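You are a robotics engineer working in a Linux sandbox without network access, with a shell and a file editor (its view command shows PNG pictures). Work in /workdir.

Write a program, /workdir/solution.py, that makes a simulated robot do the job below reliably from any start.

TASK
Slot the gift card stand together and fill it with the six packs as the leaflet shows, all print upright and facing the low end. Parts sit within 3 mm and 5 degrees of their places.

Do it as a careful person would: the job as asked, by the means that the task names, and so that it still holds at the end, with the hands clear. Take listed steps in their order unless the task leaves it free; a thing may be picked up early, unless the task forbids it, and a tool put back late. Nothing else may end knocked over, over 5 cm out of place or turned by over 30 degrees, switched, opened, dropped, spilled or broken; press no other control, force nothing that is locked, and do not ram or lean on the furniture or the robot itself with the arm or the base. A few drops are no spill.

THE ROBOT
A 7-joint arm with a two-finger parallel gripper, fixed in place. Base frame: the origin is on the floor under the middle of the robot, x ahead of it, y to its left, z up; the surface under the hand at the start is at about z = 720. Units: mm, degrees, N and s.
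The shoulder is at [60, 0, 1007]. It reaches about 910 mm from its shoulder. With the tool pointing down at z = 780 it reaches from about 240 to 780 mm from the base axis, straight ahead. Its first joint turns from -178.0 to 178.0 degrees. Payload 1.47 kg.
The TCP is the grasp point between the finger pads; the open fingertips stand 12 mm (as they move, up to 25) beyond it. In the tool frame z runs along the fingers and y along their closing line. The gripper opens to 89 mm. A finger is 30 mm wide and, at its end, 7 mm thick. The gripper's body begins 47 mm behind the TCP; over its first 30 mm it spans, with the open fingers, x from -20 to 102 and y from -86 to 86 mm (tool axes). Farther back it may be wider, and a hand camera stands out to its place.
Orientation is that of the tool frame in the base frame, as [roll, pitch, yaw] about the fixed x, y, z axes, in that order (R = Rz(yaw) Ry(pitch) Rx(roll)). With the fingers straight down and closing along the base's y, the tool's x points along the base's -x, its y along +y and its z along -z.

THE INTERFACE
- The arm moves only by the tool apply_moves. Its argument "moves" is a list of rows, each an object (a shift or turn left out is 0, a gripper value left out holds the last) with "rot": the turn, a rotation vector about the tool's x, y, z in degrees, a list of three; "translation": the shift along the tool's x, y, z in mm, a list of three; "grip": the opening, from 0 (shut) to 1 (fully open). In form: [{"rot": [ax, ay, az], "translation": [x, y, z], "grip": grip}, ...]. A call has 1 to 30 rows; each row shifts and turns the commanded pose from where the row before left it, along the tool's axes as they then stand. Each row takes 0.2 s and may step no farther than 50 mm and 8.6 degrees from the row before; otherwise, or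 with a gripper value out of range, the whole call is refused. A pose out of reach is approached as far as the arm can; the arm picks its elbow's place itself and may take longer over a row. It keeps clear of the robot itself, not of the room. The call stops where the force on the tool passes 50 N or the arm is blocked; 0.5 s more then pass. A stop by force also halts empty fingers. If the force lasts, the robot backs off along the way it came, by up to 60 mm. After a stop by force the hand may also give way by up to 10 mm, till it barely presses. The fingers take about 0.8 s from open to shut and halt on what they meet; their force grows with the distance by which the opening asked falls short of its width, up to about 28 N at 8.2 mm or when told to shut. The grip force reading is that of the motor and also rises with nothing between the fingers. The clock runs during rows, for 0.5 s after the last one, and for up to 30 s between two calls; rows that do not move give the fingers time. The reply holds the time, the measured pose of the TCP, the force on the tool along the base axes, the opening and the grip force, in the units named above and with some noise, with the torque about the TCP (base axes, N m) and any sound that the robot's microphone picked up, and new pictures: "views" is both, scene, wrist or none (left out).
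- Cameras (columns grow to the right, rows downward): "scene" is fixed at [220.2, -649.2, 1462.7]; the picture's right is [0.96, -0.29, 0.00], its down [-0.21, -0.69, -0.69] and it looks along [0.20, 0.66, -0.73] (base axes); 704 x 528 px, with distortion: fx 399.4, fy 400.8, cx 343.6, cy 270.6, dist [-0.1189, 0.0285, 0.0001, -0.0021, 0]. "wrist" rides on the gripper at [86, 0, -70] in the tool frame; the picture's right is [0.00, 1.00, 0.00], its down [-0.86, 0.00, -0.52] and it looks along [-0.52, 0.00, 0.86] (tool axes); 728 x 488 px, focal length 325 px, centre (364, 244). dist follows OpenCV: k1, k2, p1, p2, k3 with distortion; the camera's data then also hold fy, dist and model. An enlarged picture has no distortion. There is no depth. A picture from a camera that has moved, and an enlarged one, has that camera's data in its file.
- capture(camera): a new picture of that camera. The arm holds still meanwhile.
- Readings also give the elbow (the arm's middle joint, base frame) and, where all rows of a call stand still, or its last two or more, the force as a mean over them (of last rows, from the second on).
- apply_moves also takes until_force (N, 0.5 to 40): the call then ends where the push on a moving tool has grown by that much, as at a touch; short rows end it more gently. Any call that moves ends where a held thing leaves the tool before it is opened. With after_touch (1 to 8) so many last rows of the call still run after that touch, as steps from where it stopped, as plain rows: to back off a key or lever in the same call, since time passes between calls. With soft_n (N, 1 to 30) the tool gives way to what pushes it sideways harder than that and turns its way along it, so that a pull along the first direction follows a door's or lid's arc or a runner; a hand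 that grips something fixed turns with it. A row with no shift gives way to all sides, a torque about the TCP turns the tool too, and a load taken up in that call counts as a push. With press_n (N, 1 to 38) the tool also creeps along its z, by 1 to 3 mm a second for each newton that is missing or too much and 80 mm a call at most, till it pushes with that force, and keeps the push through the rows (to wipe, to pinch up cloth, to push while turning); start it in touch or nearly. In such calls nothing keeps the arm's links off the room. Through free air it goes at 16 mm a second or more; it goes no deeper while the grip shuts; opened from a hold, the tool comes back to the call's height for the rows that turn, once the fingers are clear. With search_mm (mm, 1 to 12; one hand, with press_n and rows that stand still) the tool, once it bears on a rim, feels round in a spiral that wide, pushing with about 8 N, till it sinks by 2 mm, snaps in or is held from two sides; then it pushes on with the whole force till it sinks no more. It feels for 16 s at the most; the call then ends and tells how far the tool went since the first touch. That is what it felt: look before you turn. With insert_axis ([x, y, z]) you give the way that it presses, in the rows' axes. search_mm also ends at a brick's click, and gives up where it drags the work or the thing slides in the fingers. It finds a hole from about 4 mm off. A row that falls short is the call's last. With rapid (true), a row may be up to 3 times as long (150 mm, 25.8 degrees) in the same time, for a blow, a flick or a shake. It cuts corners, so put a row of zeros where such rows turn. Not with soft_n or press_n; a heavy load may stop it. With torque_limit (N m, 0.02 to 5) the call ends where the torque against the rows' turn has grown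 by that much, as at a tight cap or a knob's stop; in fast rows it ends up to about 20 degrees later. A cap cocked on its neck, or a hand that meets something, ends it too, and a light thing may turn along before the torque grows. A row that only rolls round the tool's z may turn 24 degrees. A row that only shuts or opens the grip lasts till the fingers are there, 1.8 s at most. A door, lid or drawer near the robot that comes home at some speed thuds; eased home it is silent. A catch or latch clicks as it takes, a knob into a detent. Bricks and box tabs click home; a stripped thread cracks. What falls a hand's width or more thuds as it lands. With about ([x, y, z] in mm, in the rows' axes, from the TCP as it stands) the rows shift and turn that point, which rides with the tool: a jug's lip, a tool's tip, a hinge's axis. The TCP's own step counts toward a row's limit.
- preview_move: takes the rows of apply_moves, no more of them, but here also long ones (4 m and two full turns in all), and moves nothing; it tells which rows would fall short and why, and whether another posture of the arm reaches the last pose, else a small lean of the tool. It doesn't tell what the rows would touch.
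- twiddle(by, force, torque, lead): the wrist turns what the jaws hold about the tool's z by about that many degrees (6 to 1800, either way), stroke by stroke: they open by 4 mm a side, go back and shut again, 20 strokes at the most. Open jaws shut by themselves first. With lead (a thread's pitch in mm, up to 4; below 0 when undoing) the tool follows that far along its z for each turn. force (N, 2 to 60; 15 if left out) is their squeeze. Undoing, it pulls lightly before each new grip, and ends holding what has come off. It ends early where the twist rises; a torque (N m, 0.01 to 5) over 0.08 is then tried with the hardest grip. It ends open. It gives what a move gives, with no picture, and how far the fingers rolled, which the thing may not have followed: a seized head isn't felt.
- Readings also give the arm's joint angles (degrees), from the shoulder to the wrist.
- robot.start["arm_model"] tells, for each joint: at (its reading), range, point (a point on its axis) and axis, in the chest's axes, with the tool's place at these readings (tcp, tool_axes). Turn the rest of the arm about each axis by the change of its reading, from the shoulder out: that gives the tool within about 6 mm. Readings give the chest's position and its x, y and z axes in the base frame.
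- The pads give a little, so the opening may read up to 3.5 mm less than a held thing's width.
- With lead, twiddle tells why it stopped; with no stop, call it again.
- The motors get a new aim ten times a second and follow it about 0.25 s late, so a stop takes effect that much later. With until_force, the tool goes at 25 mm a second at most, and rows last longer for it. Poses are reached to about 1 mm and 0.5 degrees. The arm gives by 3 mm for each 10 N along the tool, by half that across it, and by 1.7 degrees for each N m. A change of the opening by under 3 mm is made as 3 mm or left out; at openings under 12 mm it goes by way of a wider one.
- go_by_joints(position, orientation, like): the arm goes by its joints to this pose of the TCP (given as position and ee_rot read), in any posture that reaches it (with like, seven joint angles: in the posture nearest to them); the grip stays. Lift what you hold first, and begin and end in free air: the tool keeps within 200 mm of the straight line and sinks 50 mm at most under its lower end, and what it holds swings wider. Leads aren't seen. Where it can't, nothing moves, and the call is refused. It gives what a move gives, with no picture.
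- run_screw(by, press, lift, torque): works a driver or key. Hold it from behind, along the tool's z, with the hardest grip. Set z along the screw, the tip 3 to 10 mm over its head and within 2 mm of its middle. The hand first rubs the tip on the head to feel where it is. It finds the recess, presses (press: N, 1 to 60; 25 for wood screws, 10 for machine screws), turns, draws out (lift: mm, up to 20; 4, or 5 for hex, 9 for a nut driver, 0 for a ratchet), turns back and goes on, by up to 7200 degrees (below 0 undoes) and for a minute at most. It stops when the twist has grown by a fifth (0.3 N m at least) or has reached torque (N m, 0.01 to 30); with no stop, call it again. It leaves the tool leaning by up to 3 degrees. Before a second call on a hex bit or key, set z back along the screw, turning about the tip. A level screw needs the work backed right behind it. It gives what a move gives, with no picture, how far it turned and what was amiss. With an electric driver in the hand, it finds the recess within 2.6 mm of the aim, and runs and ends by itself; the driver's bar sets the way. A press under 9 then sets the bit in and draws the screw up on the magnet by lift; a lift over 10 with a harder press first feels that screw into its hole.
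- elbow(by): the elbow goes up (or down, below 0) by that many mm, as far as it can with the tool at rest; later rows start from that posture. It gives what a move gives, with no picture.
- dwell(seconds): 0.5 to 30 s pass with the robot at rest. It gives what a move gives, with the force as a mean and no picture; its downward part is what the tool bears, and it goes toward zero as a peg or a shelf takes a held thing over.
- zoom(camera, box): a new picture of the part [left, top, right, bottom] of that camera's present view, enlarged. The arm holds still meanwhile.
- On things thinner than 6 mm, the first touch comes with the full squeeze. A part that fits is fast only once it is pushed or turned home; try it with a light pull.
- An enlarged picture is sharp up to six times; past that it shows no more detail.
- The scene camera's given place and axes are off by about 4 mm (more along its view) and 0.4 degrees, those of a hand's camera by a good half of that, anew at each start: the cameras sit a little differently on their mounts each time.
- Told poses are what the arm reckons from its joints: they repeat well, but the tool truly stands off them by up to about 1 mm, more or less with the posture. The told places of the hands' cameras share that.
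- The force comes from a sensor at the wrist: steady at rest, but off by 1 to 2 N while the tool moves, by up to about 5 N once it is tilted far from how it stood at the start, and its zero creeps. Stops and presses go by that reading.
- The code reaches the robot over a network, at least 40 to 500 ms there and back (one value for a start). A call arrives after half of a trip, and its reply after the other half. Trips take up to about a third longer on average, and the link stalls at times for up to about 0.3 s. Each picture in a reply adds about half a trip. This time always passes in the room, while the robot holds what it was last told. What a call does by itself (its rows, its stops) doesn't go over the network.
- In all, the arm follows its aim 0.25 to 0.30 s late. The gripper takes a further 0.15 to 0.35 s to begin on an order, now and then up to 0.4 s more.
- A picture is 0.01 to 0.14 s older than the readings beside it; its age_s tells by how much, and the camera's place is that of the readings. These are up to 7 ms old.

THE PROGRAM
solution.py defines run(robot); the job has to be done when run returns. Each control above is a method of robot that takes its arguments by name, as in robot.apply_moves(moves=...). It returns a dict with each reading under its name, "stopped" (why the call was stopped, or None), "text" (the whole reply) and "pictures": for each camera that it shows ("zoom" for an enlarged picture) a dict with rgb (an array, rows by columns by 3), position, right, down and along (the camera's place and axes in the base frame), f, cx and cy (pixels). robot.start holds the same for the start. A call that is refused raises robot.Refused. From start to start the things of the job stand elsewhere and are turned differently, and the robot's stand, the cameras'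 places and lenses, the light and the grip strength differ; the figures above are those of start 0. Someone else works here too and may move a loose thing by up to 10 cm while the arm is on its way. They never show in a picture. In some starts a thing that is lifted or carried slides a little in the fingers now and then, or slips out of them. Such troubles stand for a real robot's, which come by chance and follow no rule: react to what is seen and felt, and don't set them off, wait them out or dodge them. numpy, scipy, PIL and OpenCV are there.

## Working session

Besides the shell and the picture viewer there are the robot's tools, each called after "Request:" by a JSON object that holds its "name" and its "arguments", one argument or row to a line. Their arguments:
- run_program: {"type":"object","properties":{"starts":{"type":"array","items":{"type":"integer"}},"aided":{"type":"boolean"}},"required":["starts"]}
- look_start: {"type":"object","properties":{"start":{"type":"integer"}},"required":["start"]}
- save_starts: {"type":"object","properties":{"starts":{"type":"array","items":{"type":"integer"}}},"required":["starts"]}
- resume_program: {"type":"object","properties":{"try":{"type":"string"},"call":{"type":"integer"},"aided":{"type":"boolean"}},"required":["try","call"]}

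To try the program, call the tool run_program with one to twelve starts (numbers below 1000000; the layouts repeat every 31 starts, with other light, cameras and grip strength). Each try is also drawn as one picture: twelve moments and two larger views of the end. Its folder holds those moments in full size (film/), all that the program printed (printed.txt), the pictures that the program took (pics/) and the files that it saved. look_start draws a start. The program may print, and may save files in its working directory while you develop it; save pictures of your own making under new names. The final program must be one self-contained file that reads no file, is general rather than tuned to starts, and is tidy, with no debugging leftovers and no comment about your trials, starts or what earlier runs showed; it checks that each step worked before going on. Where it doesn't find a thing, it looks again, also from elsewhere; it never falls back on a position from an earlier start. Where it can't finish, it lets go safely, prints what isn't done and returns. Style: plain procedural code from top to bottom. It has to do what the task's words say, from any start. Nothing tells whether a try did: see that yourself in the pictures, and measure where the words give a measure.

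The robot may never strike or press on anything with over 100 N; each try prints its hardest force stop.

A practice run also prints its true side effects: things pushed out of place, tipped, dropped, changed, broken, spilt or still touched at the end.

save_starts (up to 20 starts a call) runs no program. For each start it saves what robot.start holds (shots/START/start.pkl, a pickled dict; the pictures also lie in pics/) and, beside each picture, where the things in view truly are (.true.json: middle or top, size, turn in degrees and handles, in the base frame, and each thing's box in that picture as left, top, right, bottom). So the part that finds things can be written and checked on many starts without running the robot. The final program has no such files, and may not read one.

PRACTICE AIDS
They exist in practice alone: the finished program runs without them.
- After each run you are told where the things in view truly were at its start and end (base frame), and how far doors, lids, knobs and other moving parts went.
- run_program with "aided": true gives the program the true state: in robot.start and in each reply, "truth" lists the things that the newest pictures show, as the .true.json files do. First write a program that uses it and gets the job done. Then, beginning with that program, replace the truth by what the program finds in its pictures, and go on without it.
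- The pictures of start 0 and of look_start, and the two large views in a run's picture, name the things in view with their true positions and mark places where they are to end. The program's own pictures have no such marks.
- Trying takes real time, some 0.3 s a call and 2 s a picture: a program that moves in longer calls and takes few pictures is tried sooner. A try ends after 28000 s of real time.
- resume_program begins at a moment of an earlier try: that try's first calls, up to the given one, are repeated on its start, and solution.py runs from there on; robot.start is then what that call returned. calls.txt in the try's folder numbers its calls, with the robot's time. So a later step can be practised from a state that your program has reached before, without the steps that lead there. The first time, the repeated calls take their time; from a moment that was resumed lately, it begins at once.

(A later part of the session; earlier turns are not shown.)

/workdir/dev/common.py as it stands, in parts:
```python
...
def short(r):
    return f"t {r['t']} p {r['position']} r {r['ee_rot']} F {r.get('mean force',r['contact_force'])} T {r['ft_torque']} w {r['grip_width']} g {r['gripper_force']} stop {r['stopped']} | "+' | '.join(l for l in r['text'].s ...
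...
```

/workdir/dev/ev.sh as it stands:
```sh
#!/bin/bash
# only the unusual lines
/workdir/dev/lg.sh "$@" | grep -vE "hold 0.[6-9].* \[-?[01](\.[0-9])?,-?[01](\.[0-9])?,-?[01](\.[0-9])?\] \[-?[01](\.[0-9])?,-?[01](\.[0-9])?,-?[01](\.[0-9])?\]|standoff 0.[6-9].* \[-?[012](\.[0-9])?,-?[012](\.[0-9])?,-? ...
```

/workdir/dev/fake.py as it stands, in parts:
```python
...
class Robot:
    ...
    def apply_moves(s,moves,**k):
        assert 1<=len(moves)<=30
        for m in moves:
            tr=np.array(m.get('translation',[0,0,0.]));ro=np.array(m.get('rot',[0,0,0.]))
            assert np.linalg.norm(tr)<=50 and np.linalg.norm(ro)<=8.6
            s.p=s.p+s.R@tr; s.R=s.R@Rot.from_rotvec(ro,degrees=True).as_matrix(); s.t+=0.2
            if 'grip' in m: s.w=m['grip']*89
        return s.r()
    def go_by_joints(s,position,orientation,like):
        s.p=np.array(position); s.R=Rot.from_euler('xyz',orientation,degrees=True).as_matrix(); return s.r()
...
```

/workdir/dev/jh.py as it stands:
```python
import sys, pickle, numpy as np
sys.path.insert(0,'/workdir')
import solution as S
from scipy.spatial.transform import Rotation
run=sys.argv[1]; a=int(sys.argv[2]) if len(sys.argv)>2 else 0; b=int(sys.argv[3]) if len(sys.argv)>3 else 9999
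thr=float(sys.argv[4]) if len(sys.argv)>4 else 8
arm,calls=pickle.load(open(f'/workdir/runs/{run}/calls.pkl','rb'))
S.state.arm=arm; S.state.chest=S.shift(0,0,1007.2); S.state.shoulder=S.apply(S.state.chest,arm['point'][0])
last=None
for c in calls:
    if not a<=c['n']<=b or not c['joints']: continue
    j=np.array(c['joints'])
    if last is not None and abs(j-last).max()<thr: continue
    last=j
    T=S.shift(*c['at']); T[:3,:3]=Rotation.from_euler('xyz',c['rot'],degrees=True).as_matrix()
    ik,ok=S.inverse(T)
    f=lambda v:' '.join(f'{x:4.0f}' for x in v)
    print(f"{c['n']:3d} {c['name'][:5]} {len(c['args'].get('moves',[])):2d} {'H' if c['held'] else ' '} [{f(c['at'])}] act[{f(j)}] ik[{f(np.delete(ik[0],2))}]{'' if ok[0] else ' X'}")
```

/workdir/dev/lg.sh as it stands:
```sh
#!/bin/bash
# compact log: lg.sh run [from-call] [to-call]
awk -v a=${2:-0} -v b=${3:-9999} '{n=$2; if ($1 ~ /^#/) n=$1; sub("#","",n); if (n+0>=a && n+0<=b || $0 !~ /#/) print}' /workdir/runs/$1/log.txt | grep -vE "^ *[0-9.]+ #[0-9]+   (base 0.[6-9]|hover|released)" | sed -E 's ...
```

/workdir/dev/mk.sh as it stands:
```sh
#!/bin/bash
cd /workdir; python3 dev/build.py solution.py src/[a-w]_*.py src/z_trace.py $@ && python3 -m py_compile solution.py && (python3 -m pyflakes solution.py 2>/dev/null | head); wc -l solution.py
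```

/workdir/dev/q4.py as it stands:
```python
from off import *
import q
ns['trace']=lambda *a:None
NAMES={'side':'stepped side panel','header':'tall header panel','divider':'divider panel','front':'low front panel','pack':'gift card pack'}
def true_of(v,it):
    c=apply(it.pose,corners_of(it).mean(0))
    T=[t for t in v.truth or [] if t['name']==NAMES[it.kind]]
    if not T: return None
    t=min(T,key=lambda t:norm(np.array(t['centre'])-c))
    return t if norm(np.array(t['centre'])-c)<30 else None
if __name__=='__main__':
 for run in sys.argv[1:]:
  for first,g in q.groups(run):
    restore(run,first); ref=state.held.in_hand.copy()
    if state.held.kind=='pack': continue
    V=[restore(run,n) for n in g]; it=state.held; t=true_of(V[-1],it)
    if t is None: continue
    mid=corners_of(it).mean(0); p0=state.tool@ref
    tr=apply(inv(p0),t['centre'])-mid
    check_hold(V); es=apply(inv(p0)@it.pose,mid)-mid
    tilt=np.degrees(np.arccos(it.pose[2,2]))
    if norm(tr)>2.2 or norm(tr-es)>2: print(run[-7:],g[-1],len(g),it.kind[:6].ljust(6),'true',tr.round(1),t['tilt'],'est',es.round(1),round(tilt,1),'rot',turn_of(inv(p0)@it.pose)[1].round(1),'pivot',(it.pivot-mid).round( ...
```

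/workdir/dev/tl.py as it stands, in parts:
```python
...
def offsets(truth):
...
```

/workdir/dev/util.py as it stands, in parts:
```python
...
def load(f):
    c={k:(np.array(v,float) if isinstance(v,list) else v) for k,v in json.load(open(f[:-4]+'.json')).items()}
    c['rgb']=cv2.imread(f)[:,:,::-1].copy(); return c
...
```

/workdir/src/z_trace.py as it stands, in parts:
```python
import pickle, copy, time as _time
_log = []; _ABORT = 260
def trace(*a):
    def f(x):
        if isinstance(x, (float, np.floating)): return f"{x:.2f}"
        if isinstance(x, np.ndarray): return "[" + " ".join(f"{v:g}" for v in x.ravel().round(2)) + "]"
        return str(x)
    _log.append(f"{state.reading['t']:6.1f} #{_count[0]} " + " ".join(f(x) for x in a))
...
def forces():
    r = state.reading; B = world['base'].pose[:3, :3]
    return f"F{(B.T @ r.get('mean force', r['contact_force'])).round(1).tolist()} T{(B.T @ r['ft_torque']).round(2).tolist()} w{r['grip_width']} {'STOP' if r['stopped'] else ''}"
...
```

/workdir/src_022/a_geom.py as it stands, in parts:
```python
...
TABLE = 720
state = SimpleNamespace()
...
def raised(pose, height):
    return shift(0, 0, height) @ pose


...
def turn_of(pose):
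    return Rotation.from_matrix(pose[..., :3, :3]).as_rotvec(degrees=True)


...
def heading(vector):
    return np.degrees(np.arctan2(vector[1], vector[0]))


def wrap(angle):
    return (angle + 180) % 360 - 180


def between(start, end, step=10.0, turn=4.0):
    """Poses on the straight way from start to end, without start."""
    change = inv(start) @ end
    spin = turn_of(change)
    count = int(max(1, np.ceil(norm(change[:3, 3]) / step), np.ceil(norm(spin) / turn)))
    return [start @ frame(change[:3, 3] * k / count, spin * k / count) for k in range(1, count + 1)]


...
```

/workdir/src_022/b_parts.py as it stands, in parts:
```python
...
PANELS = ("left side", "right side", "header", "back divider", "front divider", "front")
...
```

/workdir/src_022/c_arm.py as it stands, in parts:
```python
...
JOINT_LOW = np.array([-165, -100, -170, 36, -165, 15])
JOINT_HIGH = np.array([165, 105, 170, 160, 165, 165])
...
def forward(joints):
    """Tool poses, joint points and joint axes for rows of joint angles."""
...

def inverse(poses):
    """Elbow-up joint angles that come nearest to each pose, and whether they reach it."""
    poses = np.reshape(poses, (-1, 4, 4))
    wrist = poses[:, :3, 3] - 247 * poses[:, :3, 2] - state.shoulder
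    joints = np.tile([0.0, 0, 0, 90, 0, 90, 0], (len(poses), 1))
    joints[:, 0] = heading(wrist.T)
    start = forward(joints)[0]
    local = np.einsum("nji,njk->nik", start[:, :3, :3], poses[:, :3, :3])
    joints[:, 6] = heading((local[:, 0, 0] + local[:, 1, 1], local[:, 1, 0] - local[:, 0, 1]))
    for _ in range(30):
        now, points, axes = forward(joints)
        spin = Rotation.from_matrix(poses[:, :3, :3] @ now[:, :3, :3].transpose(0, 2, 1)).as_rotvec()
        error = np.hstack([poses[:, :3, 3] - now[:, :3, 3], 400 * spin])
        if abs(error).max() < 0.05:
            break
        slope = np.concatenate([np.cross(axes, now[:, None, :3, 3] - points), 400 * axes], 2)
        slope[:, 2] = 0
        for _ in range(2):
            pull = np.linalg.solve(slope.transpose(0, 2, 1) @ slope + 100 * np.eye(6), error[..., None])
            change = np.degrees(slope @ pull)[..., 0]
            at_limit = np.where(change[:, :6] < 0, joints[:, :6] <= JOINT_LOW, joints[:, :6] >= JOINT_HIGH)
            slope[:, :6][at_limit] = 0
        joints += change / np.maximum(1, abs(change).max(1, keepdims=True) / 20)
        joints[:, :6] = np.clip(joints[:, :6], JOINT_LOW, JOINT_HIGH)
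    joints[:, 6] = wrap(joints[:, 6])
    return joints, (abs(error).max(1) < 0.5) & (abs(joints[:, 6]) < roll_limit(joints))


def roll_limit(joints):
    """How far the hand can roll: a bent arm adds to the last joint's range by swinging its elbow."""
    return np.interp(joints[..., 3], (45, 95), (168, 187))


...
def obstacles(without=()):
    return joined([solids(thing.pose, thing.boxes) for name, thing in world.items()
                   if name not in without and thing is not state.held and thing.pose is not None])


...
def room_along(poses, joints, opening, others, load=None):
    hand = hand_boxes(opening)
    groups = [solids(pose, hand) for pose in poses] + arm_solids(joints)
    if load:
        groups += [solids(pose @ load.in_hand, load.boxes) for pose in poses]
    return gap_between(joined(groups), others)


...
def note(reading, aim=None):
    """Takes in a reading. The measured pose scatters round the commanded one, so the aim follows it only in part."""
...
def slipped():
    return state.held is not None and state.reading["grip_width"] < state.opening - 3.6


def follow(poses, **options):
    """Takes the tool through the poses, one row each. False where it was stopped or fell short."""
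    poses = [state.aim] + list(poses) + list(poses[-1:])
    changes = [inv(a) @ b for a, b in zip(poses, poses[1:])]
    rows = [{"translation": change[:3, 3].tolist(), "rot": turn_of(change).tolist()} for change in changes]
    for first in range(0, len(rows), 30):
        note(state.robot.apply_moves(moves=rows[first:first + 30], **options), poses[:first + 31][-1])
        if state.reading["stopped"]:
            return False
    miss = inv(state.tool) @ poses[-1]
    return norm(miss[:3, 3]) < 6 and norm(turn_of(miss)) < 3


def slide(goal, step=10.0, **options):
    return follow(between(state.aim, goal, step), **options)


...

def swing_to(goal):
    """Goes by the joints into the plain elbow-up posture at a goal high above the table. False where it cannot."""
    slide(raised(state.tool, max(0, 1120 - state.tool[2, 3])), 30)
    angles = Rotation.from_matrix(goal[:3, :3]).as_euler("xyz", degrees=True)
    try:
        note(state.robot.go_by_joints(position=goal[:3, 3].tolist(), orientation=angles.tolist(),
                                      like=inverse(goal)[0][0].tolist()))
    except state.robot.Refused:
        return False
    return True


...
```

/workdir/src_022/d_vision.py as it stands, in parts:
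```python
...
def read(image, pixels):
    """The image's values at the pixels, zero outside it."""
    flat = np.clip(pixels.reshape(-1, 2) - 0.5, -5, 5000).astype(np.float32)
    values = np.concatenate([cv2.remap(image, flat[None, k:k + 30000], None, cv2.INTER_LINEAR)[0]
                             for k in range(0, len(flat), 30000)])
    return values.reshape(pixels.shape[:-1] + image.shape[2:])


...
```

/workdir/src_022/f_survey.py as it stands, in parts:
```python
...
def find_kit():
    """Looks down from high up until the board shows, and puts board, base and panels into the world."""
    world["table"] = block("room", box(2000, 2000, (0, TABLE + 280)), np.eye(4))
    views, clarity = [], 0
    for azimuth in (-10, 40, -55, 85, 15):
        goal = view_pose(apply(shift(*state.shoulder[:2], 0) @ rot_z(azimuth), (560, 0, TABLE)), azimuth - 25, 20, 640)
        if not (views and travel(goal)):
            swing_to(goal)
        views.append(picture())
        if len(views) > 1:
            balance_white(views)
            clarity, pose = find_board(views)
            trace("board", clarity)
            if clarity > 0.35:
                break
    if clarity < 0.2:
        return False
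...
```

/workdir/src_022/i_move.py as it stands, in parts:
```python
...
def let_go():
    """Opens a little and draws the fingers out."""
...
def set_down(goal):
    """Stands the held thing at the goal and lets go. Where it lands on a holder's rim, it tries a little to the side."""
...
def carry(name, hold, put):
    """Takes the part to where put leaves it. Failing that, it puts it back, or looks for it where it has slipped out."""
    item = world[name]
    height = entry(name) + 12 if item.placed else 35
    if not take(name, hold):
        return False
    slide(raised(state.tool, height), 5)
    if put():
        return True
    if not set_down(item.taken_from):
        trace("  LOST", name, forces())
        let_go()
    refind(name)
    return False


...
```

```bash
cd /workdir; python3 - <<'E'
p='src/c_arm.py'
s=open(p).read()
a=s.index('def inverse(poses):'); b=s.index('    for _ in range(30):')
s=s[:a]+'''def inverse(poses, posture=None):
    """Joint angles that come nearest to each pose, and whether they reach it: elbow-up, or near the given posture."""
    poses = np.reshape(poses, (-1, 4, 4))
    joints = np.tile([0.0, 0, 0, 90, 0, 90, 0] if posture is None else posture, (len(poses), 1))
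    if posture is None:
        joints[:, 0] = heading((poses[:, :3, 3] - 247 * poses[:, :3, 2] - state.shoulder).T)
        local = np.einsum("nji,njk->nik", forward(joints)[0][:, :3, :3], poses[:, :3, :3])
        joints[:, 6] = heading((local[:, 0, 0] + local[:, 1, 1], local[:, 1, 0] - local[:, 0, 1]))
    low, high = np.minimum(JOINT_LOW, joints[:, :6]), np.maximum(JOINT_HIGH, joints[:, :6])
'''+s[b:]
s=s.replace("joints[:, :6] <= JOINT_LOW, joints[:, :6] >= JOINT_HIGH)","joints[:, :6] <= low, joints[:, :6] >= high)")
s=s.replace("np.clip(joints[:, :6], JOINT_LOW, JOINT_HIGH)","np.clip(joints[:, :6], low, high)")

a=s.index('def follow(poses'); b=s.index('def slide(goal')
s=s[:a]+'''def follow(poses, **options):
    """Takes the tool through the poses, one row each. False where it was stopped or fell short."""
    poses = [state.aim] + list(poses) + list(poses[-1:])
    changes = [inv(a) @ b for a, b in zip(poses, poses[1:])]
    rows = [{"translation": change[:3, 3].tolist(), "rot": turn_of(change).tolist()} for change in changes]
    for first in range(0, len(rows), 30):
        aim = poses[:first + 31][-1]
        note(state.robot.apply_moves(moves=rows[first:first + 30], **options), aim)
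        miss = inv(state.tool) @ aim
        if state.reading["stopped"] or norm(miss[:3, 3]) > 6 or norm(turn_of(miss)) > 3:
            return False
    return True


'''+s[b:]

a=s.index('def swing_to(goal):')
s=s[:a]+'''def posture():
    return np.array(state.reading["joint angles"], float)


def swing(joints):
    """Goes by the joints into this posture. False where the arm finds no way or is stopped."""
    goal = forward(joints)[0][0]
    angles = Rotation.from_matrix(goal[:3, :3]).as_euler("xyz", degrees=True)
    try:
        note(state.robot.go_by_joints(position=goal[:3, 3].tolist(), orientation=angles.tolist(), like=joints.tolist()))
    except state.robot.Refused:
        trace("  REFUSED", posture().round(), joints.round())
        return False
    return not state.reading["stopped"]


def joint_line(corners, step=2):
    """Postures on the straight ways from corner to corner, without the first."""
    return np.vstack([np.linspace(a, b, 1 + max(1, int(np.ceil(abs(b - a).max() / step))))[1:]
                      for a, b in zip(corners, corners[1:])])


def trail(poses):
    """Follows a close-set trail of poses in as few rows as keep to it."""
    rows = [state.aim]
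    for pose in poses:
        change = inv(rows[-1]) @ pose
        if pose is poses[-1] or norm(change[:3, 3]) > 18 or norm(turn_of(change)) > 5:
            rows += between(rows[-1], pose, 45, 8.4)
    return follow(rows[1:])


def route(goal):
    """The postures of a way straight up and of one straight down to the goal, with a clear crossing between, or None."""
    others, ends = obstacles(), (state.tool, goal)
    heights = np.arange(0, 640, 30) + min(pose[2, 3] for pose in ends)
    up, down = ([raised(pose, max(0, height - pose[2, 3])) for height in heights] for pose in ends)
    (up, _), (down, reached) = inverse(up, posture()), inverse(down)
    if not reached[0]:
        return None
    up[:, 6] = posture()[6] + wrap(up[:, 6] - posture()[6])
    nearer = up[0, 6] + wrap(down[0, 6] - up[0, 6])
    roll = nearer if abs(nearer) < roll_limit(down[0]) - 3 else down[0, 6]
    down[:, 6] = roll + wrap(down[:, 6] - roll)
    room = min(room_along([pose], leg[:1], state.opening, others, state.held) for pose, leg in zip(ends, (up, down)))
    for needed, level in product((min(20, room - 1.5), min(6, room - 3, room / 2)), range(len(heights))):
        joints = joint_line([*up[:level + 1], *down[level::-1]])
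        if room_along(forward(joints)[0], joints, state.opening, others, state.held) >= needed:
            return up[:level + 1], down[level::-1]
    return None


def travel(goal):
    """Moves clear of all things to the goal. False where there is no way or the arm was stopped.

    Long crossings go by the joints, since rows let the elbow wander into postures that the plans do not know.
    """
    for _ in range(2):
        legs = None if slipped() else route(goal)
        if legs is None:
            trace("  NO ROUTE")
            return False
        up, down = legs
        corners = [*up, *down]
        if abs(down[0] - up[-1]).max() > 20:
            if abs(up[-1] - up[0]).max() > 0.5 and not trail(list(forward(joint_line(up))[0])):
                return False
            end = np.r_[down[0, :6], np.clip(down[0, 6], -171, 171)]
            for joints in np.linspace(posture(), end, 2 + int(abs(end - posture())[:6].max() / 45))[1:]:
                if slipped() or not swing(joints):
                    break
            if slipped() or state.reading["stopped"]:
                return False
            corners = [posture(), *down]
        if trail([*forward(joint_line(corners))[0][:-1], goal]):
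            return True
        if state.reading["stopped"]:
            break
    return False
'''
open(p,'w').write(s)

p='src/f_survey.py'
s=open(p).read()
s=s.replace('''    views, clarity = [], 0
    for azimuth in (-10,''','''    views, clarity = [], 0
    slide(raised(state.tool, max(0, 1120 - state.tool[2, 3])), 30)
    for azimuth in (-10,''')
s=s.replace('''        if not (views and travel(goal)):
            swing_to(goal)
''','''        if not swing(inverse(goal)[0][0]):
            travel(goal)
''')
open(p,'w').write(s)

p='src/i_move.py'
s=open(p).read()
s=s.replace('''    if not set_down(item.taken_from):
        trace("  LOST", name, forces())
        let_go()
''','''    if not set_down(item.taken_from) and not set_down(item.taken_from):
        trace("  LOST", name, forces())
        if not slipped():
            slide(raised(state.tool, TABLE - state.tool[2, 3]), 5, until_force=3)
        let_go()
''')
open(p,'w').write(s)
p='src/z_trace.py'
s=open(p).read()
s=s.replace("_ABORT = 260","_ABORT = 700")
open(p,'w').write(s)
E
grep -n "swing_to\|unwind\|posture" src/*.py | cut -c1-140; bash dev/mk.sh
```

```text
src/c_arm.py:49:def inverse(poses, posture=None):
src/c_arm.py:50:    """Joint angles that come nearest to each pose, and whether they reach it: elbow-up, or near the given posture."""
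src/c_arm.py:52:    joints = np.tile([0.0, 0, 0, 90, 0, 90, 0] if posture is None else posture, (len(poses), 1))
src/c_arm.py:53:    if posture is None:
src/c_arm.py:181:def posture():
src/c_arm.py:186:    """Goes by the joints into this posture. False where the arm finds no way or is stopped."""
src/c_arm.py:192:        trace("  REFUSED", posture().round(), joints.round())
src/c_arm.py:214:    """The postures of a way straight up and of one straight down to the goal, with a clear crossing between, or None."""
src/c_arm.py:218:    (up, _), (down, reached) = inverse(up, posture()), inverse(down)
src/c_arm.py:221:    up[:, 6] = posture()[6] + wrap(up[:, 6] - posture()[6])
src/c_arm.py:236:    Long crossings go by the joints, since rows let the elbow wander into postures that the plans do not know.
src/c_arm.py:249:            for joints in np.linspace(posture(), end, 2 + int(abs(end - posture())[:6].max() / 45))[1:]:
src/c_arm.py:254:            corners = [posture(), *down]
1631 solution.py
```

```bash
cd /workdir; python3 - <<'E'
p='src/c_arm.py'
s=open(p).read()
s=s.replace('def inverse(poses, posture=None):','def inverse(poses, near=None):').replace("if posture is None else posture","if near is None else near").replace("    if posture is None:","    if near is None:")
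a=s.index('def route(goal):')
s=s[:a]+'''def route(goal, far):
    """The postures of a way straight up and of one down to the goal, with a clear crossing between them, or None."""
    others, ends = obstacles(), (state.tool, goal)
    heights = np.arange(0, 640, 30) + min(pose[2, 3] for pose in ends)
    up, down = ([raised(pose, max(0, height - pose[2, 3])) for height in heights] for pose in ends)
    (up, _), (down, reached) = inverse(up, posture()), inverse(down, None if far else posture())
    if not reached[0]:
        return None
    up[:, 6] = posture()[6] + wrap(up[:, 6] - posture()[6])
    nearer = up[0, 6] + wrap(down[0, 6] - up[0, 6])
    roll = nearer if abs(nearer) < roll_limit(down[0]) - 3 * far else down[0, 6]
    down[:, 6] = roll + wrap(down[:, 6] - roll)
    room = min(room_along([pose], leg[:1], state.opening, others, state.held) for pose, leg in zip(ends, (up, down)))
    for needed, level in product((min(20, room - 1.5), min(6, room - 3, room / 2)), range(len(heights))):
        arrival = np.r_[down[level, :6], np.clip(down[level, 6], -171, 171) if far else down[level, 6]]
        joints = joint_line([*up[:level + 1], arrival, *down[level::-1]])
        if room_along(forward(joints)[0], joints, state.opening, others, state.held) >= needed:
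            return up[:level + 1], [arrival, *down[level::-1]]
    return None


def travel(goal):
    """Moves clear of all things to the goal. False where there is no way or the arm was stopped.

    Far crossings go by the joints, since rows let the elbow wander into postures that the plans do not know.
    """
    near = norm((goal - state.tool)[:2, 3]) < 60 and norm(turn_of(inv(state.tool) @ goal)) < 20
    for far in (not near, True):
        legs = None if slipped() or state.reading["stopped"] and far and near else route(goal, far)
        if legs is None:
            trace("  NO ROUTE", far)
            continue
        up, down = legs
        if far:
            if abs(up[-1] - up[0]).max() > 0.5 and not trail(list(forward(joint_line(up))[0])):
                return False
            for joints in np.linspace(posture(), down[0], 2 + int(abs(down[0] - posture())[:6].max() / 45))[1:]:
                if slipped() or not swing(joints):
                    break
            if slipped() or state.reading["stopped"]:
                return False
            up = [posture()]
        if trail([*forward(joint_line([*up, *down]))[0][:-1], goal]):
            return True
        if state.reading["stopped"]:
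            break
    return False
'''
s=s.replace('''None if slipped() or state.reading["stopped"] and far and near else route(goal, far)''','''None if slipped() else route(goal, far)''')
open(p,'w').write(s)
E
bash dev/mk.sh
```

```text
1631 solution.py
```

Request:
{"name": "run_program", "arguments": {
  "starts": [1,4,24,14,23,29],
  "aided": true
}}

```text
start 1: the program ran to its end; ended at 914 s after 510 calls; force stops 0; side effects: none; picture: runs/024_start1/film.png
truly, at the start (base frame, mm): stepped side panel middle [513.0, 293.0, 789.0], turned -45.0 degrees; stepped side panel middle [545.0, 261.0, 789.0], turned -45.0 degrees; low front panel middle [578.0, 228.0, 747.0], turned -135.0 degrees; divider panel middle [610.0, 196.0, 761.0], turned -135.0 degrees; divider panel middle [643.0, 163.0, 761.0], turned -135.0 degrees; tall header panel middle [675.0, 131.0, 805.0], turned -135.0 degrees; gift card pack middle [440.0, 554.0, 771.0], turned -33.0 degrees; gift card pack middle [144.0, 715.0, 729.0], turned -91.0 degrees; gift card pack middle [262.0, 492.0, 771.0], turned 110.0 degrees; gift card pack middle [365.0, 522.0, 771.0], turned 38.0 degrees; gift card pack middle [149.0, 541.0, 771.0], turned 122.0 degrees; gift card pack middle [291.0, 660.0, 771.0], turned -106.0 degrees
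truly, at the end (base frame, mm): stepped side panel middle [397.0, 466.0, 797.0], turned -45.0 degrees; stepped side panel middle [501.0, 361.0, 797.0], turned -45.0 degrees; low front panel middle [422.0, 385.0, 763.0], turned -45.0 degrees; divider panel middle [440.0, 405.0, 777.0], turned -45.0 degrees; divider panel middle [459.0, 422.0, 805.0], turned -45.0 degrees; tall header panel middle [476.0, 441.0, 877.0], turned -45.0 degrees; gift card pack middle [402.0, 423.0, 787.0], turned -45.0 degrees; gift card pack middle [459.0, 367.0, 787.0], turned -45.0 degrees; gift card pack middle [421.0, 443.0, 815.0], turned -45.0 degrees; gift card pack middle [478.0, 385.0, 815.0], turned -45.0 degrees; gift card pack middle [440.0, 461.0, 843.0], turned -45.0 degrees; gift card pack middle [497.0, 404.0, 843.0], turned -46.0 degrees; stepped stand base middle [449.0, 414.0, 771.0], turned -45.0 degrees; card stand kit board middle [449.0, 414.0, 732.0], turned -45.0 degrees
truly, parts that move: embossing roller carrier plate slides from 0 (shut) to 250 (open) mm: 0 at the start, 0 to 0 on the way, 0 at the end
The stand is built and filled.
real 981 {'apply_moves': 586, 'go_by_joints': 209, 'zoom': 108}

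start 4: the program ran to its end; ended at 790 s after 418 calls; force stops 0; side effects: none; picture: runs/024_start4/film.png
truly, at the start (base frame, mm): stepped side panel middle [477.0, 258.0, 789.0], turned -45.0 degrees; stepped side panel middle [510.0, 225.0, 789.0], turned -45.0 degrees; low front panel middle [542.0, 193.0, 747.0], turned -135.0 degrees; divider panel middle [575.0, 160.0, 761.0], turned -135.0 degrees; divider panel middle [607.0, 128.0, 761.0], turned -135.0 degrees; tall header panel middle [640.0, 95.0, 805.0], turned -135.0 degrees; gift card pack middle [279.0, 485.0, 771.0], turned 13.0 degrees; gift card pack middle [361.0, 519.0, 771.0], turned -123.0 degrees; gift card pack middle [243.0, 411.0, 771.0], turned 41.0 degrees; gift card pack middle [468.0, 521.0, 771.0], turned 75.0 degrees; gift card pack middle [166.0, 467.0, 771.0], turned 105.0 degrees; gift card pack middle [377.0, 624.0, 771.0], turned 168.0 degrees; stepped stand base middle [414.0, 378.0, 771.0], turned -45.0 degrees; card stand kit board middle [414.0, 378.0, 732.0], turned -45.0 degrees
truly, at the end (base frame, mm): stepped side panel middle [361.0, 430.0, 797.0], turned -45.0 degrees; stepped side panel middle [466.0, 325.0, 797.0], turned -45.0 degrees; low front panel middle [386.0, 349.0, 763.0], turned -45.0 degrees; divider panel middle [405.0, 368.0, 777.0], turned -45.0 degrees; divider panel middle [423.0, 387.0, 805.0], turned -45.0 degrees; tall header panel middle [442.0, 405.0, 877.0], turned -45.0 degrees; gift card pack middle [366.0, 388.0, 787.0], turned -44.0 degrees; gift card pack middle [425.0, 332.0, 787.0], turned -45.0 degrees; gift card pack middle [386.0, 407.0, 815.0], turned -45.0 degrees; gift card pack middle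 [442.0, 349.0, 815.0], turned -45.0 degrees; gift card pack middle [403.0, 424.0, 843.0], turned -45.0 degrees; gift card pack middle [460.0, 369.0, 843.0], turned -45.0 degrees; stepped stand base middle [414.0, 378.0, 771.0], turned -45.0 degrees; card stand kit board middle [414.0, 378.0, 732.0], turned -45.0 degrees
The stand is built and filled.
real 886 {'apply_moves': 536, 'go_by_joints': 179, 'zoom': 102}

start 24: the program ran to its end; ended at 1010 s after 497 calls; force stops 0; side effects: none; picture: runs/024_start24/film.png
truly, at the start (base frame, mm): stepped side panel middle [513.0, 293.0, 789.0], turned -45.0 degrees; stepped side panel middle [545.0, 261.0, 789.0], turned -45.0 degrees; low front panel middle [578.0, 228.0, 747.0], turned -135.0 degrees; divider panel middle [610.0, 196.0, 761.0], turned -135.0 degrees; divider panel middle [643.0, 163.0, 761.0], turned -135.0 degrees; tall header panel middle [675.0, 131.0, 805.0], turned -135.0 degrees; gift card pack middle [306.0, 511.0, 771.0], turned 33.0 degrees; gift card pack middle [552.0, 589.0, 734.0], turned 177.0 degrees; gift card pack middle [142.0, 556.0, 771.0], turned 130.0 degrees; gift card pack middle [282.0, 646.0, 771.0], turned 4.0 degrees; gift card pack middle [273.0, 409.0, 771.0], turned 35.0 degrees; gift card pack middle [478.0, 567.0, 771.0], turned -49.0 degrees
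truly, at the end (base frame, mm): stepped side panel middle [396.0, 466.0, 797.0], turned -45.0 degrees; stepped side panel middle [501.0, 361.0, 797.0], turned -45.0 degrees; low front panel middle [420.0, 386.0, 763.0], turned -45.0 degrees; divider panel middle [439.0, 405.0, 777.0], turned -45.0 degrees; divider panel middle [457.0, 423.0, 805.0], turned -45.0 degrees; tall header panel middle [476.0, 442.0, 877.0], turned -45.0 degrees; gift card pack middle [401.0, 424.0, 787.0], turned -45.0 degrees; gift card pack middle [458.0, 367.0, 787.0], turned -45.0 degrees; gift card pack middle [420.0, 442.0, 815.0], turned -45.0 degrees; gift card pack middle [477.0, 385.0, 815.0], turned -45.0 degrees; gift card pack middle [439.0, 459.0, 843.0], turned -45.0 degrees; gift card pack middle [495.0, 404.0, 843.0], turned -45.0 degrees; stepped stand base middle [449.0, 414.0, 771.0], turned -45.0 degrees; card stand kit board middle [449.0, 414.0, 732.0], turned -45.0 degrees
The stand is built and filled.
real 1107 {'apply_moves': 684, 'go_by_joints': 208, 'zoom': 114}

start 14: the program ran to its end; ended at 809 s after 416 calls; force stops 0; side effects: none; picture: runs/024_start14/film.png
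truly, at the start (base frame, mm): stepped side panel middle [583.0, 152.0, 789.0], turned -45.0 degrees; stepped side panel middle [616.0, 119.0, 789.0], turned -45.0 degrees; low front panel middle [648.0, 87.0, 747.0], turned -135.0 degrees; divider panel middle [681.0, 54.0, 761.0], turned -135.0 degrees; divider panel middle [713.0, 22.0, 761.0], turned -135.0 degrees; tall header panel middle [746.0, -11.0, 805.0], turned -135.0 degrees; gift card pack middle [492.0, 568.0, 762.0], turned -166.0 degrees; gift card pack middle [510.0, 463.0, 771.0], turned -72.0 degrees; gift card pack middle [300.0, 297.0, 771.0], turned -1.0 degrees; gift card pack middle [413.0, 448.0, 771.0], turned -144.0 degrees; gift card pack middle [409.0, 196.0, 771.0], turned -152.0 degrees; gift card pack middle [432.0, 649.0, 729.0], turned -35.0 degrees; stepped stand base middle [520.0, 272.0, 771.0], turned -45.0 degrees; card stand kit board middle [520.0, 272.0, 732.0], turned -45.0 degrees
truly, at the end (base frame, mm): stepped side panel middle [468.0, 322.0, 797.0], turned -46.0 degrees; stepped side panel middle [571.0, 216.0, 797.0], turned -46.0 degrees; low front panel middle [491.0, 242.0, 763.0], turned -46.0 degrees; divider panel middle [510.0, 260.0, 777.0], turned -46.0 degrees; divider panel middle [528.0, 278.0, 805.0], turned 134.0 degrees; tall header panel middle [548.0, 297.0, 877.0], turned -46.0 degrees; gift card pack middle [473.0, 279.0, 787.0], turned -46.0 degrees; gift card pack middle [529.0, 223.0, 787.0], turned -46.0 degrees; gift card pack middle [491.0, 298.0, 815.0], turned -46.0 degrees; gift card pack middle [548.0, 240.0, 815.0], turned -46.0 degrees; gift card pack middle [511.0, 317.0, 843.0], turned -45.0 degrees; gift card pack middle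 [567.0, 259.0, 843.0], turned -46.0 degrees; stepped stand base middle [520.0, 270.0, 771.0], turned -46.0 degrees; card stand kit board middle [520.0, 272.0, 732.0], turned -45.0 degrees
The stand is built and filled.
real 932 {'apply_moves': 586, 'go_by_joints': 164, 'zoom': 112}

start 23: the program ran to its end; ended at 693 s after 438 calls; force stops 0; side effects: none; picture: runs/024_start23/film.png
truly, at the start (base frame, mm): stepped side panel middle [583.0, 223.0, 789.0], turned -45.0 degrees; stepped side panel middle [616.0, 190.0, 789.0], turned -45.0 degrees; low front panel middle [648.0, 158.0, 747.0], turned -135.0 degrees; divider panel middle [681.0, 125.0, 761.0], turned -135.0 degrees; divider panel middle [713.0, 92.0, 761.0], turned -135.0 degrees; tall header panel middle [746.0, 60.0, 805.0], turned -135.0 degrees; gift card pack middle [477.0, 546.0, 771.0], turned 84.0 degrees; gift card pack middle [400.0, 426.0, 771.0], turned -169.0 degrees; gift card pack middle [298.0, 417.0, 771.0], turned -30.0 degrees; gift card pack middle [551.0, 464.0, 771.0], turned 119.0 degrees; gift card pack middle [337.0, 346.0, 771.0], turned -161.0 degrees; gift card pack middle [377.0, 602.0, 771.0], turned -171.0 degrees; stepped stand base middle [520.0, 343.0, 771.0], turned -45.0 degrees; card stand kit board middle [520.0, 343.0, 732.0], turned -45.0 degrees
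truly, at the end (base frame, mm): stepped side panel middle [467.0, 395.0, 797.0], turned -46.0 degrees; stepped side panel middle [572.0, 290.0, 797.0], turned -46.0 degrees; low front panel middle [491.0, 316.0, 763.0], turned -45.0 degrees; divider panel middle [509.0, 333.0, 777.0], turned -45.0 degrees; divider panel middle [529.0, 351.0, 805.0], turned 135.0 degrees; tall header panel middle [547.0, 369.0, 877.0], turned -45.0 degrees; gift card pack middle [472.0, 353.0, 787.0], turned -45.0 degrees; gift card pack middle [530.0, 296.0, 787.0], turned -45.0 degrees; gift card pack middle [491.0, 371.0, 815.0], turned -45.0 degrees; gift card pack middle [548.0, 315.0, 815.0], turned -45.0 degrees; gift card pack middle [510.0, 389.0, 843.0], turned -45.0 degrees; gift card pack middle [567.0, 333.0, 843.0], turned -45.0 degrees; stepped stand base middle [520.0, 343.0, 771.0], turned -45.0 degrees; card stand kit board middle [520.0, 343.0, 732.0], turned -45.0 degrees
The stand is built and filled.
real 855 {'apply_moves': 570, 'go_by_joints': 146, 'zoom': 81}

start 29: the program ran to its end; ended at 748 s after 409 calls; force stops 0; side effects: none; picture: runs/024_start29/film.png
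truly, at the start (base frame, mm): stepped side panel middle [619.0, 117.0, 789.0], turned -45.0 degrees; stepped side panel middle [651.0, 84.0, 789.0], turned -45.0 degrees; low front panel middle [684.0, 51.0, 747.0], turned -135.0 degrees; divider panel middle [716.0, 19.0, 761.0], turned -135.0 degrees; divider panel middle [749.0, -14.0, 761.0], turned -135.0 degrees; tall header panel middle [781.0, -46.0, 805.0], turned -135.0 degrees; gift card pack middle [430.0, 379.0, 771.0], turned 11.0 degrees; gift card pack middle [577.0, 490.0, 762.0], turned 96.0 degrees; gift card pack middle [253.0, 397.0, 771.0], turned 133.0 degrees; gift card pack middle [420.0, 510.0, 771.0], turned 115.0 degrees; gift card pack middle [393.0, 331.0, 771.0], turned -33.0 degrees; gift card pack middle [490.0, 435.0, 771.0], turned 120.0 degrees; stepped stand base middle [555.0, 237.0, 771.0], turned -45.0 degrees; card stand kit board middle [555.0, 237.0, 732.0], turned -45.0 degrees
truly, at the end (base frame, mm): stepped side panel middle [501.0, 290.0, 797.0], turned -47.0 degrees; stepped side panel middle [603.0, 183.0, 797.0], turned -47.0 degrees; low front panel middle [524.0, 209.0, 763.0], turned -47.0 degrees; divider panel middle [543.0, 227.0, 777.0], turned -47.0 degrees; divider panel middle [562.0, 245.0, 805.0], turned 133.0 degrees; tall header panel middle [581.0, 263.0, 877.0], turned -47.0 degrees; gift card pack middle [506.0, 247.0, 787.0], turned -47.0 degrees; gift card pack middle [561.0, 190.0, 787.0], turned -47.0 degrees; gift card pack middle [525.0, 266.0, 815.0], turned -46.0 degrees; gift card pack middle [580.0, 207.0, 815.0], turned -47.0 degrees; gift card pack middle [545.0, 282.0, 843.0], turned -47.0 degrees; gift card pack middle [599.0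, 226.0, 843.0], turned -47.0 degrees; stepped stand base middle [552.0, 237.0, 771.0], turned -47.0 degrees; card stand kit board middle [555.0, 237.0, 732.0], turned -45.0 degrees
The stand is built and filled.
real 887 {'apply_moves': 572, 'go_by_joints': 146, 'zoom': 101}
```

```bash
cd /workdir; cp -r src src_024; cp solution.py /tmp/solution_024.py; for s in 1 4 24 14 23 29; do echo "== $s: refused $(grep -c REFUSED runs/024_start$s/log.txt) noroute $(grep -c 'NO ROUTE' runs/024_start$s/log.txt) reach $(grep -c 'out of reach' runs/024_start$s/log.txt) left $(grep -c 'left the' runs/024_start$s/log.txt) nudge $(grep -c NUDGE runs/024_start$s/log.txt) aside $(grep -c ASIDE runs/024_start$s/log.txt) failed $(grep -c 'PICK FAILED' runs/024_start$s/log.txt) lost $(grep -c LOST runs/024_start$s/log.txt)"; done; grep -h "REFUSED\|NO ROUTE\|reach" runs/024_*/log.txt | cut -c1-170 | head -20; python3 dev/jh.py 024_start4 0 230 25 | cut -c1-110 | head -50
```

```text
== 1: refused 0 noroute 0 reach 0 left 1 nudge 1 aside 5 failed 0 lost 1
== 4: refused 0 noroute 0 reach 0 left 0 nudge 0 aside 1 failed 0 lost 0
== 24: refused 0 noroute 4 reach 0 left 1 nudge 0 aside 5 failed 0 lost 1
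== 14: refused 1 noroute 0 reach 0 left 0 nudge 0 aside 2 failed 0 lost 0
== 23: refused 0 noroute 0 reach 0 left 0 nudge 0 aside 2 failed 0 lost 0
== 29: refused 0 noroute 0 reach 0 left 0 nudge 0 aside 2 failed 0 lost 0
 770.3 #398   REFUSED [47 17 3 86 -13 60 -143] [21 -12 0 121 10 52 152]
 703.0 #350   NO ROUTE True
 703.0 #350   NO ROUTE True
 703.0 #350   NO ROUTE True
 703.0 #350   NO ROUTE True
  1 apply  6   [ 139  489 1120] act[  79    5    2   86   -0   89  -99] ik[  81    5   86    0   89  -99]
  2 go_by  0   [ 499  -20 1247] act[   1    7   -6   60    2  116 -148] ik[  -4    7   60    2  115 -148]
  4 go_by  0   [ 357  325 1247] act[  41    8    6   59    1  116 -147] ik[  47    7   59    2  116 -148]
  6 go_by  0   [ 394  380 1111] act[  42    8    7   83    0   90 -127] ik[  48    8   83    1   90 -128]
  7 go_by  0   [ 393  387  962] act[  42    8    7  108    0   64 -108] ik[  49    8  108    1   64 -108]
 10 go_by  0   [ 326  332  940] act[  53  -18    1  147  -18   33 -138] ik[  54  -18  147  -19   33 -138]
 13 go_by  0   [ 431  370  965] act[  41   10    5  106   -4   64   71] ik[  46   10  106   -3   64   71]
 16 go_by  0   [ 438  305  951] act[  34    1   -1  120   18   56   97] ik[  33    1  120   18   55   97]
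 19 go_by  0   [ 420  390  966] act[  48   20    1   89   -4   81  163] ik[  49   20   89   -3   81  163]
 22 go_by  0   [ 471  115 1058] act[  16  -13   -2  117    3   73  135] ik[  14  -13  117    4   73  134]
 25 go_by  0   [ 391  398 1058] act[  47    5    2   97    4   75  130] ik[  49    5   97    4   75  130]
 31 go_by  0   [ 130  579 1058] act[  79   18    7   79   -6   79 -130] ik[  85   18   79   -4   79 -131]
 37 go_by  0   [ 423  224 1058] act[  34  -13   -0  117   -4   73 -134] ik[  34  -13  117   -4   73 -134]
 41 go_by  0   [ 499  280  887] act[  34   14   -1  112    0   53  168] ik[  33   15  112   -0   53  168]
 49 go_by  0 H [ 384  452  986] act[  52   16    2   93   -1   71 -170] ik[  54   16   93   -0   71 -170]
 66 go_by  0   [ 317  361 1000] act[  60  -16    1  133  -22   51 -116] ik[  62  -16  133  -22   51 -116]
 70 go_by  0   [ 532  247  887] act[  28   17   -0  109    0   54  163] ik[  28   17  109    0   54  163]
 94 go_by  0   [ 397  281 1000] act[  31  -18    2  135   22   49  120] ik[  33  -18  135   21   49  121]
 98 go_by  0   [ 599   56  922] act[   4    9   -1  117   14   44  128] ik[   3    9  117   14   43  128]
106 go_by  0 H [ 473  375 1024] act[  37   17   -0   86   15   79   78] ik[  36   17   86   15   79   78]
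132 go_by  0   [ 397  282 1000] act[  34  -18   -0  135   21   49  122] ik[  34  -18  135   21   49  121]
136 go_by  0   [ 450  186  895] act[  11   -3   -3  142   63   52  -18] ik[   8   -3  142   63   52  -18]
137 go_by  0   [ 497   18  813] act[ -17   11   -1  149  106   55 -158] ik[ -18   11  149  106   55 -158]
144 apply  7 H [ 532   53  943] act[ -12   -8    3  146   96   46 -131] ik[  -9   -8  146   96   46 -131]
145 go_by  0 H [ 558  228 1025] act[  -0   11    2  114   73   76 -129] ik[   2   11  114   74   76 -129]
146 go_by  0 H [ 489  301 1023] act[  11   30    2   82   50  105 -125] ik[  13   30   82   51  105 -126]
162 go_by  0   [ 407  332  997] act[  30   10    7   99   13   83 -119] ik[  37   10   99   14   83 -120]
163 go_by  0   [ 316  362 1033] act[  61  -17    1  129  -20   57 -118] ik[  62  -17  129  -21   57 -118]
167 go_by  0   [ 334  271  889] act[  36   -9    0  141   23   52 -131] ik[  36   -9  141   23   52 -131]
168 go_by  0   [ 388  208  848] act[  26   -1  -14  148   67   53 -146] ik[  11   -1  148   67   53 -146]
169 go_by  0   [ 465   50  812] act[ -13    6   -1  156  112   54 -161] ik[ -14    6  156  112   54 -161]
177 go_by  0 H [ 532  248 1015] act[  -3    8    7  121   78   73 -134] ik[   4    8  121   78   74 -134]
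178 go_by  0 H [ 470  282 1022] act[  10   25    2   89   49  104 -128] ik[  11   25   89   50  105 -128]
194 go_by  0   [ 400  308  966] act[  30    8    6  106   12   79 -122] ik[  36    8  106   13   79 -122]
195 go_by  0   [ 316  361 1006] act[  61  -16    1  133  -22   52 -117] ik[  62  -16  133  -22   52 -117]
199 go_by  0   [ 316  306  910] act[  45  -11    0  140   14   49 -127] ik[  46  -11  140   13   49 -127]
200 go_by  0   [ 340  271  867] act[  29   -6    0  146   49   48 -138] ik[  29   -6  146   49   48 -138]
201 go_by  0   [ 396  207  835] act[  22   -2   -9  153   84   46 -150] ik[  13   -2  153   85   46 -150]
202 go_by  0   [ 435   85  794] act[  -5    3    2  160  120   45 -162] ik[  -3    3  160  121   45 -162]
209 apply  8 H [ 468  118  948] act[   2  -23    6  157   95   32 -118] ik[   9  -23  157   94   30 -118]
210 go_by  0 H [ 491  258 1013] act[   5   -2    5  128   70   65 -124] ik[  10   -2  127   69   65 -124]
211 go_by  0 H [ 452  264  999] act[  10   19    2   98   44   98 -131] ik[  12   19   98   44   98 -131]
226 go_by  0   [ 401  294  894] act[  32   11    5  114    9   68 -129] ik[  36   11  114   10   68 -129]
227 go_by  0   [ 316  361 1000] act[  60  -16    1  133  -22   51 -116] ik[  62  -16  133  -22   51 -116]
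230 go_by  0   [ 422  244 1025] act[  33  -14    4  125   -8   62    8] ik[  38  -14  125   -9   62    9]
```

```bash
cd /workdir; cat dev/tl.py; W=150 dev/ev.sh 024_start29 30 | head -70
```

```text
"""true offsets (base frame) of the parts in the stand, over a run"""
from off import *
import q4
def offsets(truth):
    b=[t for t in truth if t['name']=='stepped stand base']
    if not b: return {}
    B=shift(*b[0]['centre'][:2],745)@rot_z(b[0]['yaw']); out={}
    for name,pl in PLACES.items():
        kind='pack' if name in PACKS else name.split()[-1]; h={'pack':0,'side':60,'header':76,'divider':32,'front':18}[kind]
        c=apply(pl,(0,0,h))
        for t in truth:
            if t['name']==q4.NAMES[kind]:
                d=apply(inv(B),t['centre'])-c
                if norm(d)<9: out[name]=(d,t['tilt'])
    return out
if __name__=='__main__':
  run=sys.argv[1]; shots=pickle.load(open(glob.glob(f'../runs/{run}*')[0]+'/shots.pkl','rb')); last=''
  for n in sorted(shots):
    o=offsets(shots[n]['truth'] or [])
    s=' '.join(f"{''.join(w[0] for w in k.split()) if k in PANELS else k[:2].upper()}({d[0]:.0f},{d[1]:.0f}{'/'+str(t) if t else ''})".replace('-0','0') for k,(d,t) in o.items() if len(sys.argv)<3 or any(a in k for a in sys.argv[2:]))
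    if s and s!=last: print(n,shots[n]['held'],s); last=s
 58.0 #39 leaflet 0.62 [-289 267 -3] [0.4 -0.1 -8]
 58.0 #39 found purple 0.83 [-182.4,-47.2,41.9] [-0.6,-0.3,-167.8]
 58.0 #39 found teal 0.86 [-186.9,95.1,41.8] [0,-0.3,164.7]
 58.0 #39 found orange 0.80 [-328.2,-100.3,42] [0,0.2,178.4]
 58.0 #39 found green 0.73 [-289.8,98.8,41.6] [-0.4,-0.1,160.3]
 58.0 #39 found red 0.72 [-190.1,12.7,42.2] [0,0.2,55.9]
 58.0 #39 found blue 0.80 [-164.5,196.1,32.8] [0,-0.3,141.3]
 58.0 #39 print purple [nan nan 1 0.69] 2 True
 58.0 #39 print teal [nan nan 0 0] 0 False
 58.0 #39 print orange [nan nan nan nan] 0 False
 58.0 #39 print green [nan nan 0 0] 0 False
 58.0 #39 print blue [nan nan 0 0] 0 False
 58.0 #39 PART left side w4 plumb0
 89.8 #46 gripped 3.90 25.20
 109.6 #60 down 0 e[-0.6,0.2,0.1] F[-0.1,0.1,0.2] w3.9 
 119.6 #68 PART right side w4 plumb0
 132.2 #75 gripped 3.90 25.00
 148.3 #88 down 0 e[-0.3,0.2,8.6] F[0.1,0.1,0.3] w3.9 STOP
 166.2 #89 searched e[0.5,-0.5,-0.5] F[-0.2,-0.2,7.3] w4.4 
 166.2 #92 hold 0.67 [0.6,0,1.2] [0,2.2,0.1]
 166.2 #92 above 4.10
 179.1 #99 down 0 e[-0.1,-0.2,0.4] F[0,0.1,-0.2] w3.9 
 189.0 #107 PART header w4 plumb15
 204.1 #115 gripped 3.90 24.90
 238.0 #138 down 0 e[0.1,0.3,0.6] F[0.4,0.1,-0.2] w3.9 
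 248.5 #147 PART back divider w4 plumb62
 265.6 #155 gripped 3.90 24.90
 284.1 #163 rise 0.40
 287.3 #166 rise 0.75
 299.6 #170 down 0 e[0.3,-0.5,-0.1] F[-0.5,-0.6,-0.8] w3.9 
 299.6 #172 rise 0.26
 312.5 #179 PART front divider w4 plumb48
 330.0 #187 gripped 3.90 24.70
 340.5 #194 rise 0.86
 343.6 #197 rise 0.93
 355.8 #201 down 0 e[0.8,0.5,0.1] F[0,0.7,1.4] w3.9 
 355.8 #203 rise 0.56
 370.2 #211 PART front w4 plumb55
 386.9 #220 gripped 3.90 24.60
 396.4 #227 rise 0.95
 396.4 #227 base 0.55 [-0.3,0.1,0] [0,0,0.1]
 400.2 #230 rise 0.57
 409.0 #233 down 0 e[-0.5,-0.4,0.5] F[-0.8,1.2,0.1] w3.9 
 409.0 #235 rise 0.53
 423.1 #243 PART purple w58 plumb12
 460.5 #260 down 0 e[1.2,-0.1,0.6] F[0.1,-0.1,-0.6] w58.0 
 469.6 #266 PART teal w58 plumb12
 497.4 #280 hold 0.83 [0.3,2.4,0.4] [-1.1,0,0]
 509.3 #285 down 0 e[0.2,0.1,-0.1] F[0.1,-0.1,-0.5] w58.0 
 517.4 #291 PART orange w58 plumb20
 553.2 #308 down 0 e[0.1,-0.1,0] F[0.1,-0.1,-0.6] w58.0 
 561.2 #314 PART green w58 plumb12
 588.7 #328 hold 0.78 [0.2,2.2,0.3] [-0.9,0,-0.2]
 600.8 #333 down 0 e[0.4,-0.4,0.5] F[0.1,-0.1,-0.6] w58.0 
 608.9 #339 PART red w58 plumb12
 642.6 #356 down 0 e[0.3,-0.4,-0.3] F[0,0,-0.6] w58.0 
 650.7 #362 PART blue None
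 650.7 #362 ASIDE blue w18 plumb0 [-180,-40,42.5] [0,0,-30]
 659.8 #367 print blue [nan nan nan nan] 0 False
 667.4 #370 gripped 17.90 21.80
 688.5 #380 PART blue w58 plumb20
 731.5 #398 down 0 e[0.2,-0.1,-0.2] F[0.4,-0.2,-0.6] w58.0 
 741.2 #406 PART purple None
 741.2 #406 ASIDE purple None None
```

```bash
cd /workdir/dev; cat > fin.py <<'E'
"""last true offsets (stand frame) of each part; flags those beyond 2 mm"""
from off import *
import tl
for run in sys.argv[1:]:
    shots=pickle.load(open(f'../runs/{run}/shots.pkl','rb')); last={}; est={}
    for n in sorted(shots):
        last.update(tl.offsets(shots[n]['truth'] or []))
    print(run,' '.join(f"{''.join(w[0] for w in k.split()) if k in PANELS else k[:2].upper()}({d[0]:.1f},{d[1]:.1f},{d[2]:.0f}){'!' if norm(d)>2 else ''}".replace('-0.0','0').replace('-0)','0)') for k,(d,t) in last.items()))
print([t for t in shots[max(shots)]['truth']][0])
E
python3 fin.py 024_start{1,4,24,14,23,29}; grep "placed" ../runs/024_start29/log.txt | tail -14 | cut -c1-110
```

```text
024_start1 ls(0.5,0.0,0) rs(0.2,-0.7,0) h(0,-0.8,0) bd(1.4,-0.3,0) fd(0,0.3,0) f(1.4,-0.6,0) PU(0.4,0.9,0) TE(1.0,0.9,0) OR(-0.3,0.7,0) GR(1.0,0.0,0) RE(0.4,-0.9,0) BL(0.3,-0.2,0)
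024_start4 ls(-0.2,-0.7,0) rs(0.2,-0.7,0) h(0.7,-0.1,0) bd(0,-0.3,0) fd(0.7,-0.4,0) f(0.7,-1.3,0) PU(-0.3,-1.3,0) TE(-1.1,0.2,0) OR(-0.3,0.7,0) GR(0.3,-0.7,0) RE(-1.0,-0.9,0) BL(0.3,1.3,0)
024_start24 ls(-0.2,-0.7,0) rs(0.2,-0.7,0) h(-0.7,-0.1,0) bd(-0.7,-1.0,0) fd(-0.7,-0.4,0) f(-0.7,-1.3,0) PU(1.1,-1.3,0) TE(-0.4,-0.5,0) OR(-0.3,-0.7,0) GR(0.3,-0.7,0) RE(-1.0,-0.9,0) BL(-0.4,-0.9,0)
024_start14 ls(0.5,-1.3,0) rs(0.3,-0.8,0) h(0.0,-0.1,0) bd(-0.2,-1.7,0) fd(0.2,-1.1,0) f(0,-1.3,0) PU(-0.1,0.2,0) TE(0.6,0.2,0) OR(-0.3,-1.4,0) GR(1.0,-0.7,0) RE(0.9,-1.6,0) BL(0.1,-0.2,0)
024_start23 ls(-0.2,-0.7,0) rs(0.2,-0.7,0) h(0.7,-1.5,0) bd(0.7,-1.0,0) fd(-0.7,-1.8,0) f(-1.4,-0.6,0) PU(0.4,-0.5,0) TE(0.3,0.2,0) OR(-0.3,-0.7,0) GR(-0.4,0.0,0) RE(-1.0,-0.9,0) BL(0.3,-0.2,0)
024_start29 ls(0.5,-1.2,0) rs(0.3,0.5,0) h(0.8,-0.1,0) bd(1.0,-0.2,0) fd(1.2,-0.4,0) f(1.4,-0.6,0) PU(2.3,-0.4,0)! TE(0.1,0.9,0) OR(0.4,0.0,0) GR(1.0,0.0,0) RE(1.3,-0.8,0) BL(0.5,0.5,0)
{'name': 'stepped side panel', 'centre': [501.0, 290.0, 797.0], 'size': [4.0, 104.0, 120.0], 'yaw': -47.0, 'tilt': 0, 'foot_top_z': [737.0, 857.0]}
 741.2 #406   placed red 0.74 [0.4, -1.0, -0.0] [-0.0, -0.0, -0.3]
 741.2 #406   placed blue 0.80 [-0.1, -0.5, -0.0] [0.1, -0.0, -0.1]
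 744.7 #408   placed left side 0.59 [-0.4, 0.1, -0.1] [0.4, -0.1, -0.0]
 744.7 #408   placed right side 0.66 [-0.2, -0.1, -0.2] [-0.1, -0.1, 0.1]
 744.7 #408   placed header 0.83 [-0.2, 0.2, -0.3] [-0.1, -0.0, 0.1]
 744.7 #408   placed back divider 0.84 [0.4, 0.1, -0.4] [-0.0, -0.2, 0.1]
 744.7 #408   placed front divider 0.84 [0.1, -0.1, -0.6] [0.0, 0.2, 0.1]
 744.7 #408   placed front 0.84 [0.4, -0.4, -0.7] [0.1, 0.0, 0.2]
 744.7 #408   placed purple 0.80 [1.4, -1.5, -0.0] [-0.1, 0.0, 0.4]
 744.7 #408   placed teal 0.86 [-0.4, 0.4, -0.0] [0.2, -0.0, -0.3]
 744.7 #408   placed orange 0.69 [0.1, -0.3, -0.0] [0.5, -0.0, -0.0]
 744.7 #408   placed green 0.80 [0.4, -1.2, -0.0] [-0.3, 0.0, -0.2]
 744.7 #408   placed red 0.73 [0.2, -1.1, -0.0] [-0.1, -0.0, -0.3]
 744.7 #408   placed blue 0.80 [-0.2, -0.6, -0.0] [0.1, -0.0, -0.2]
```

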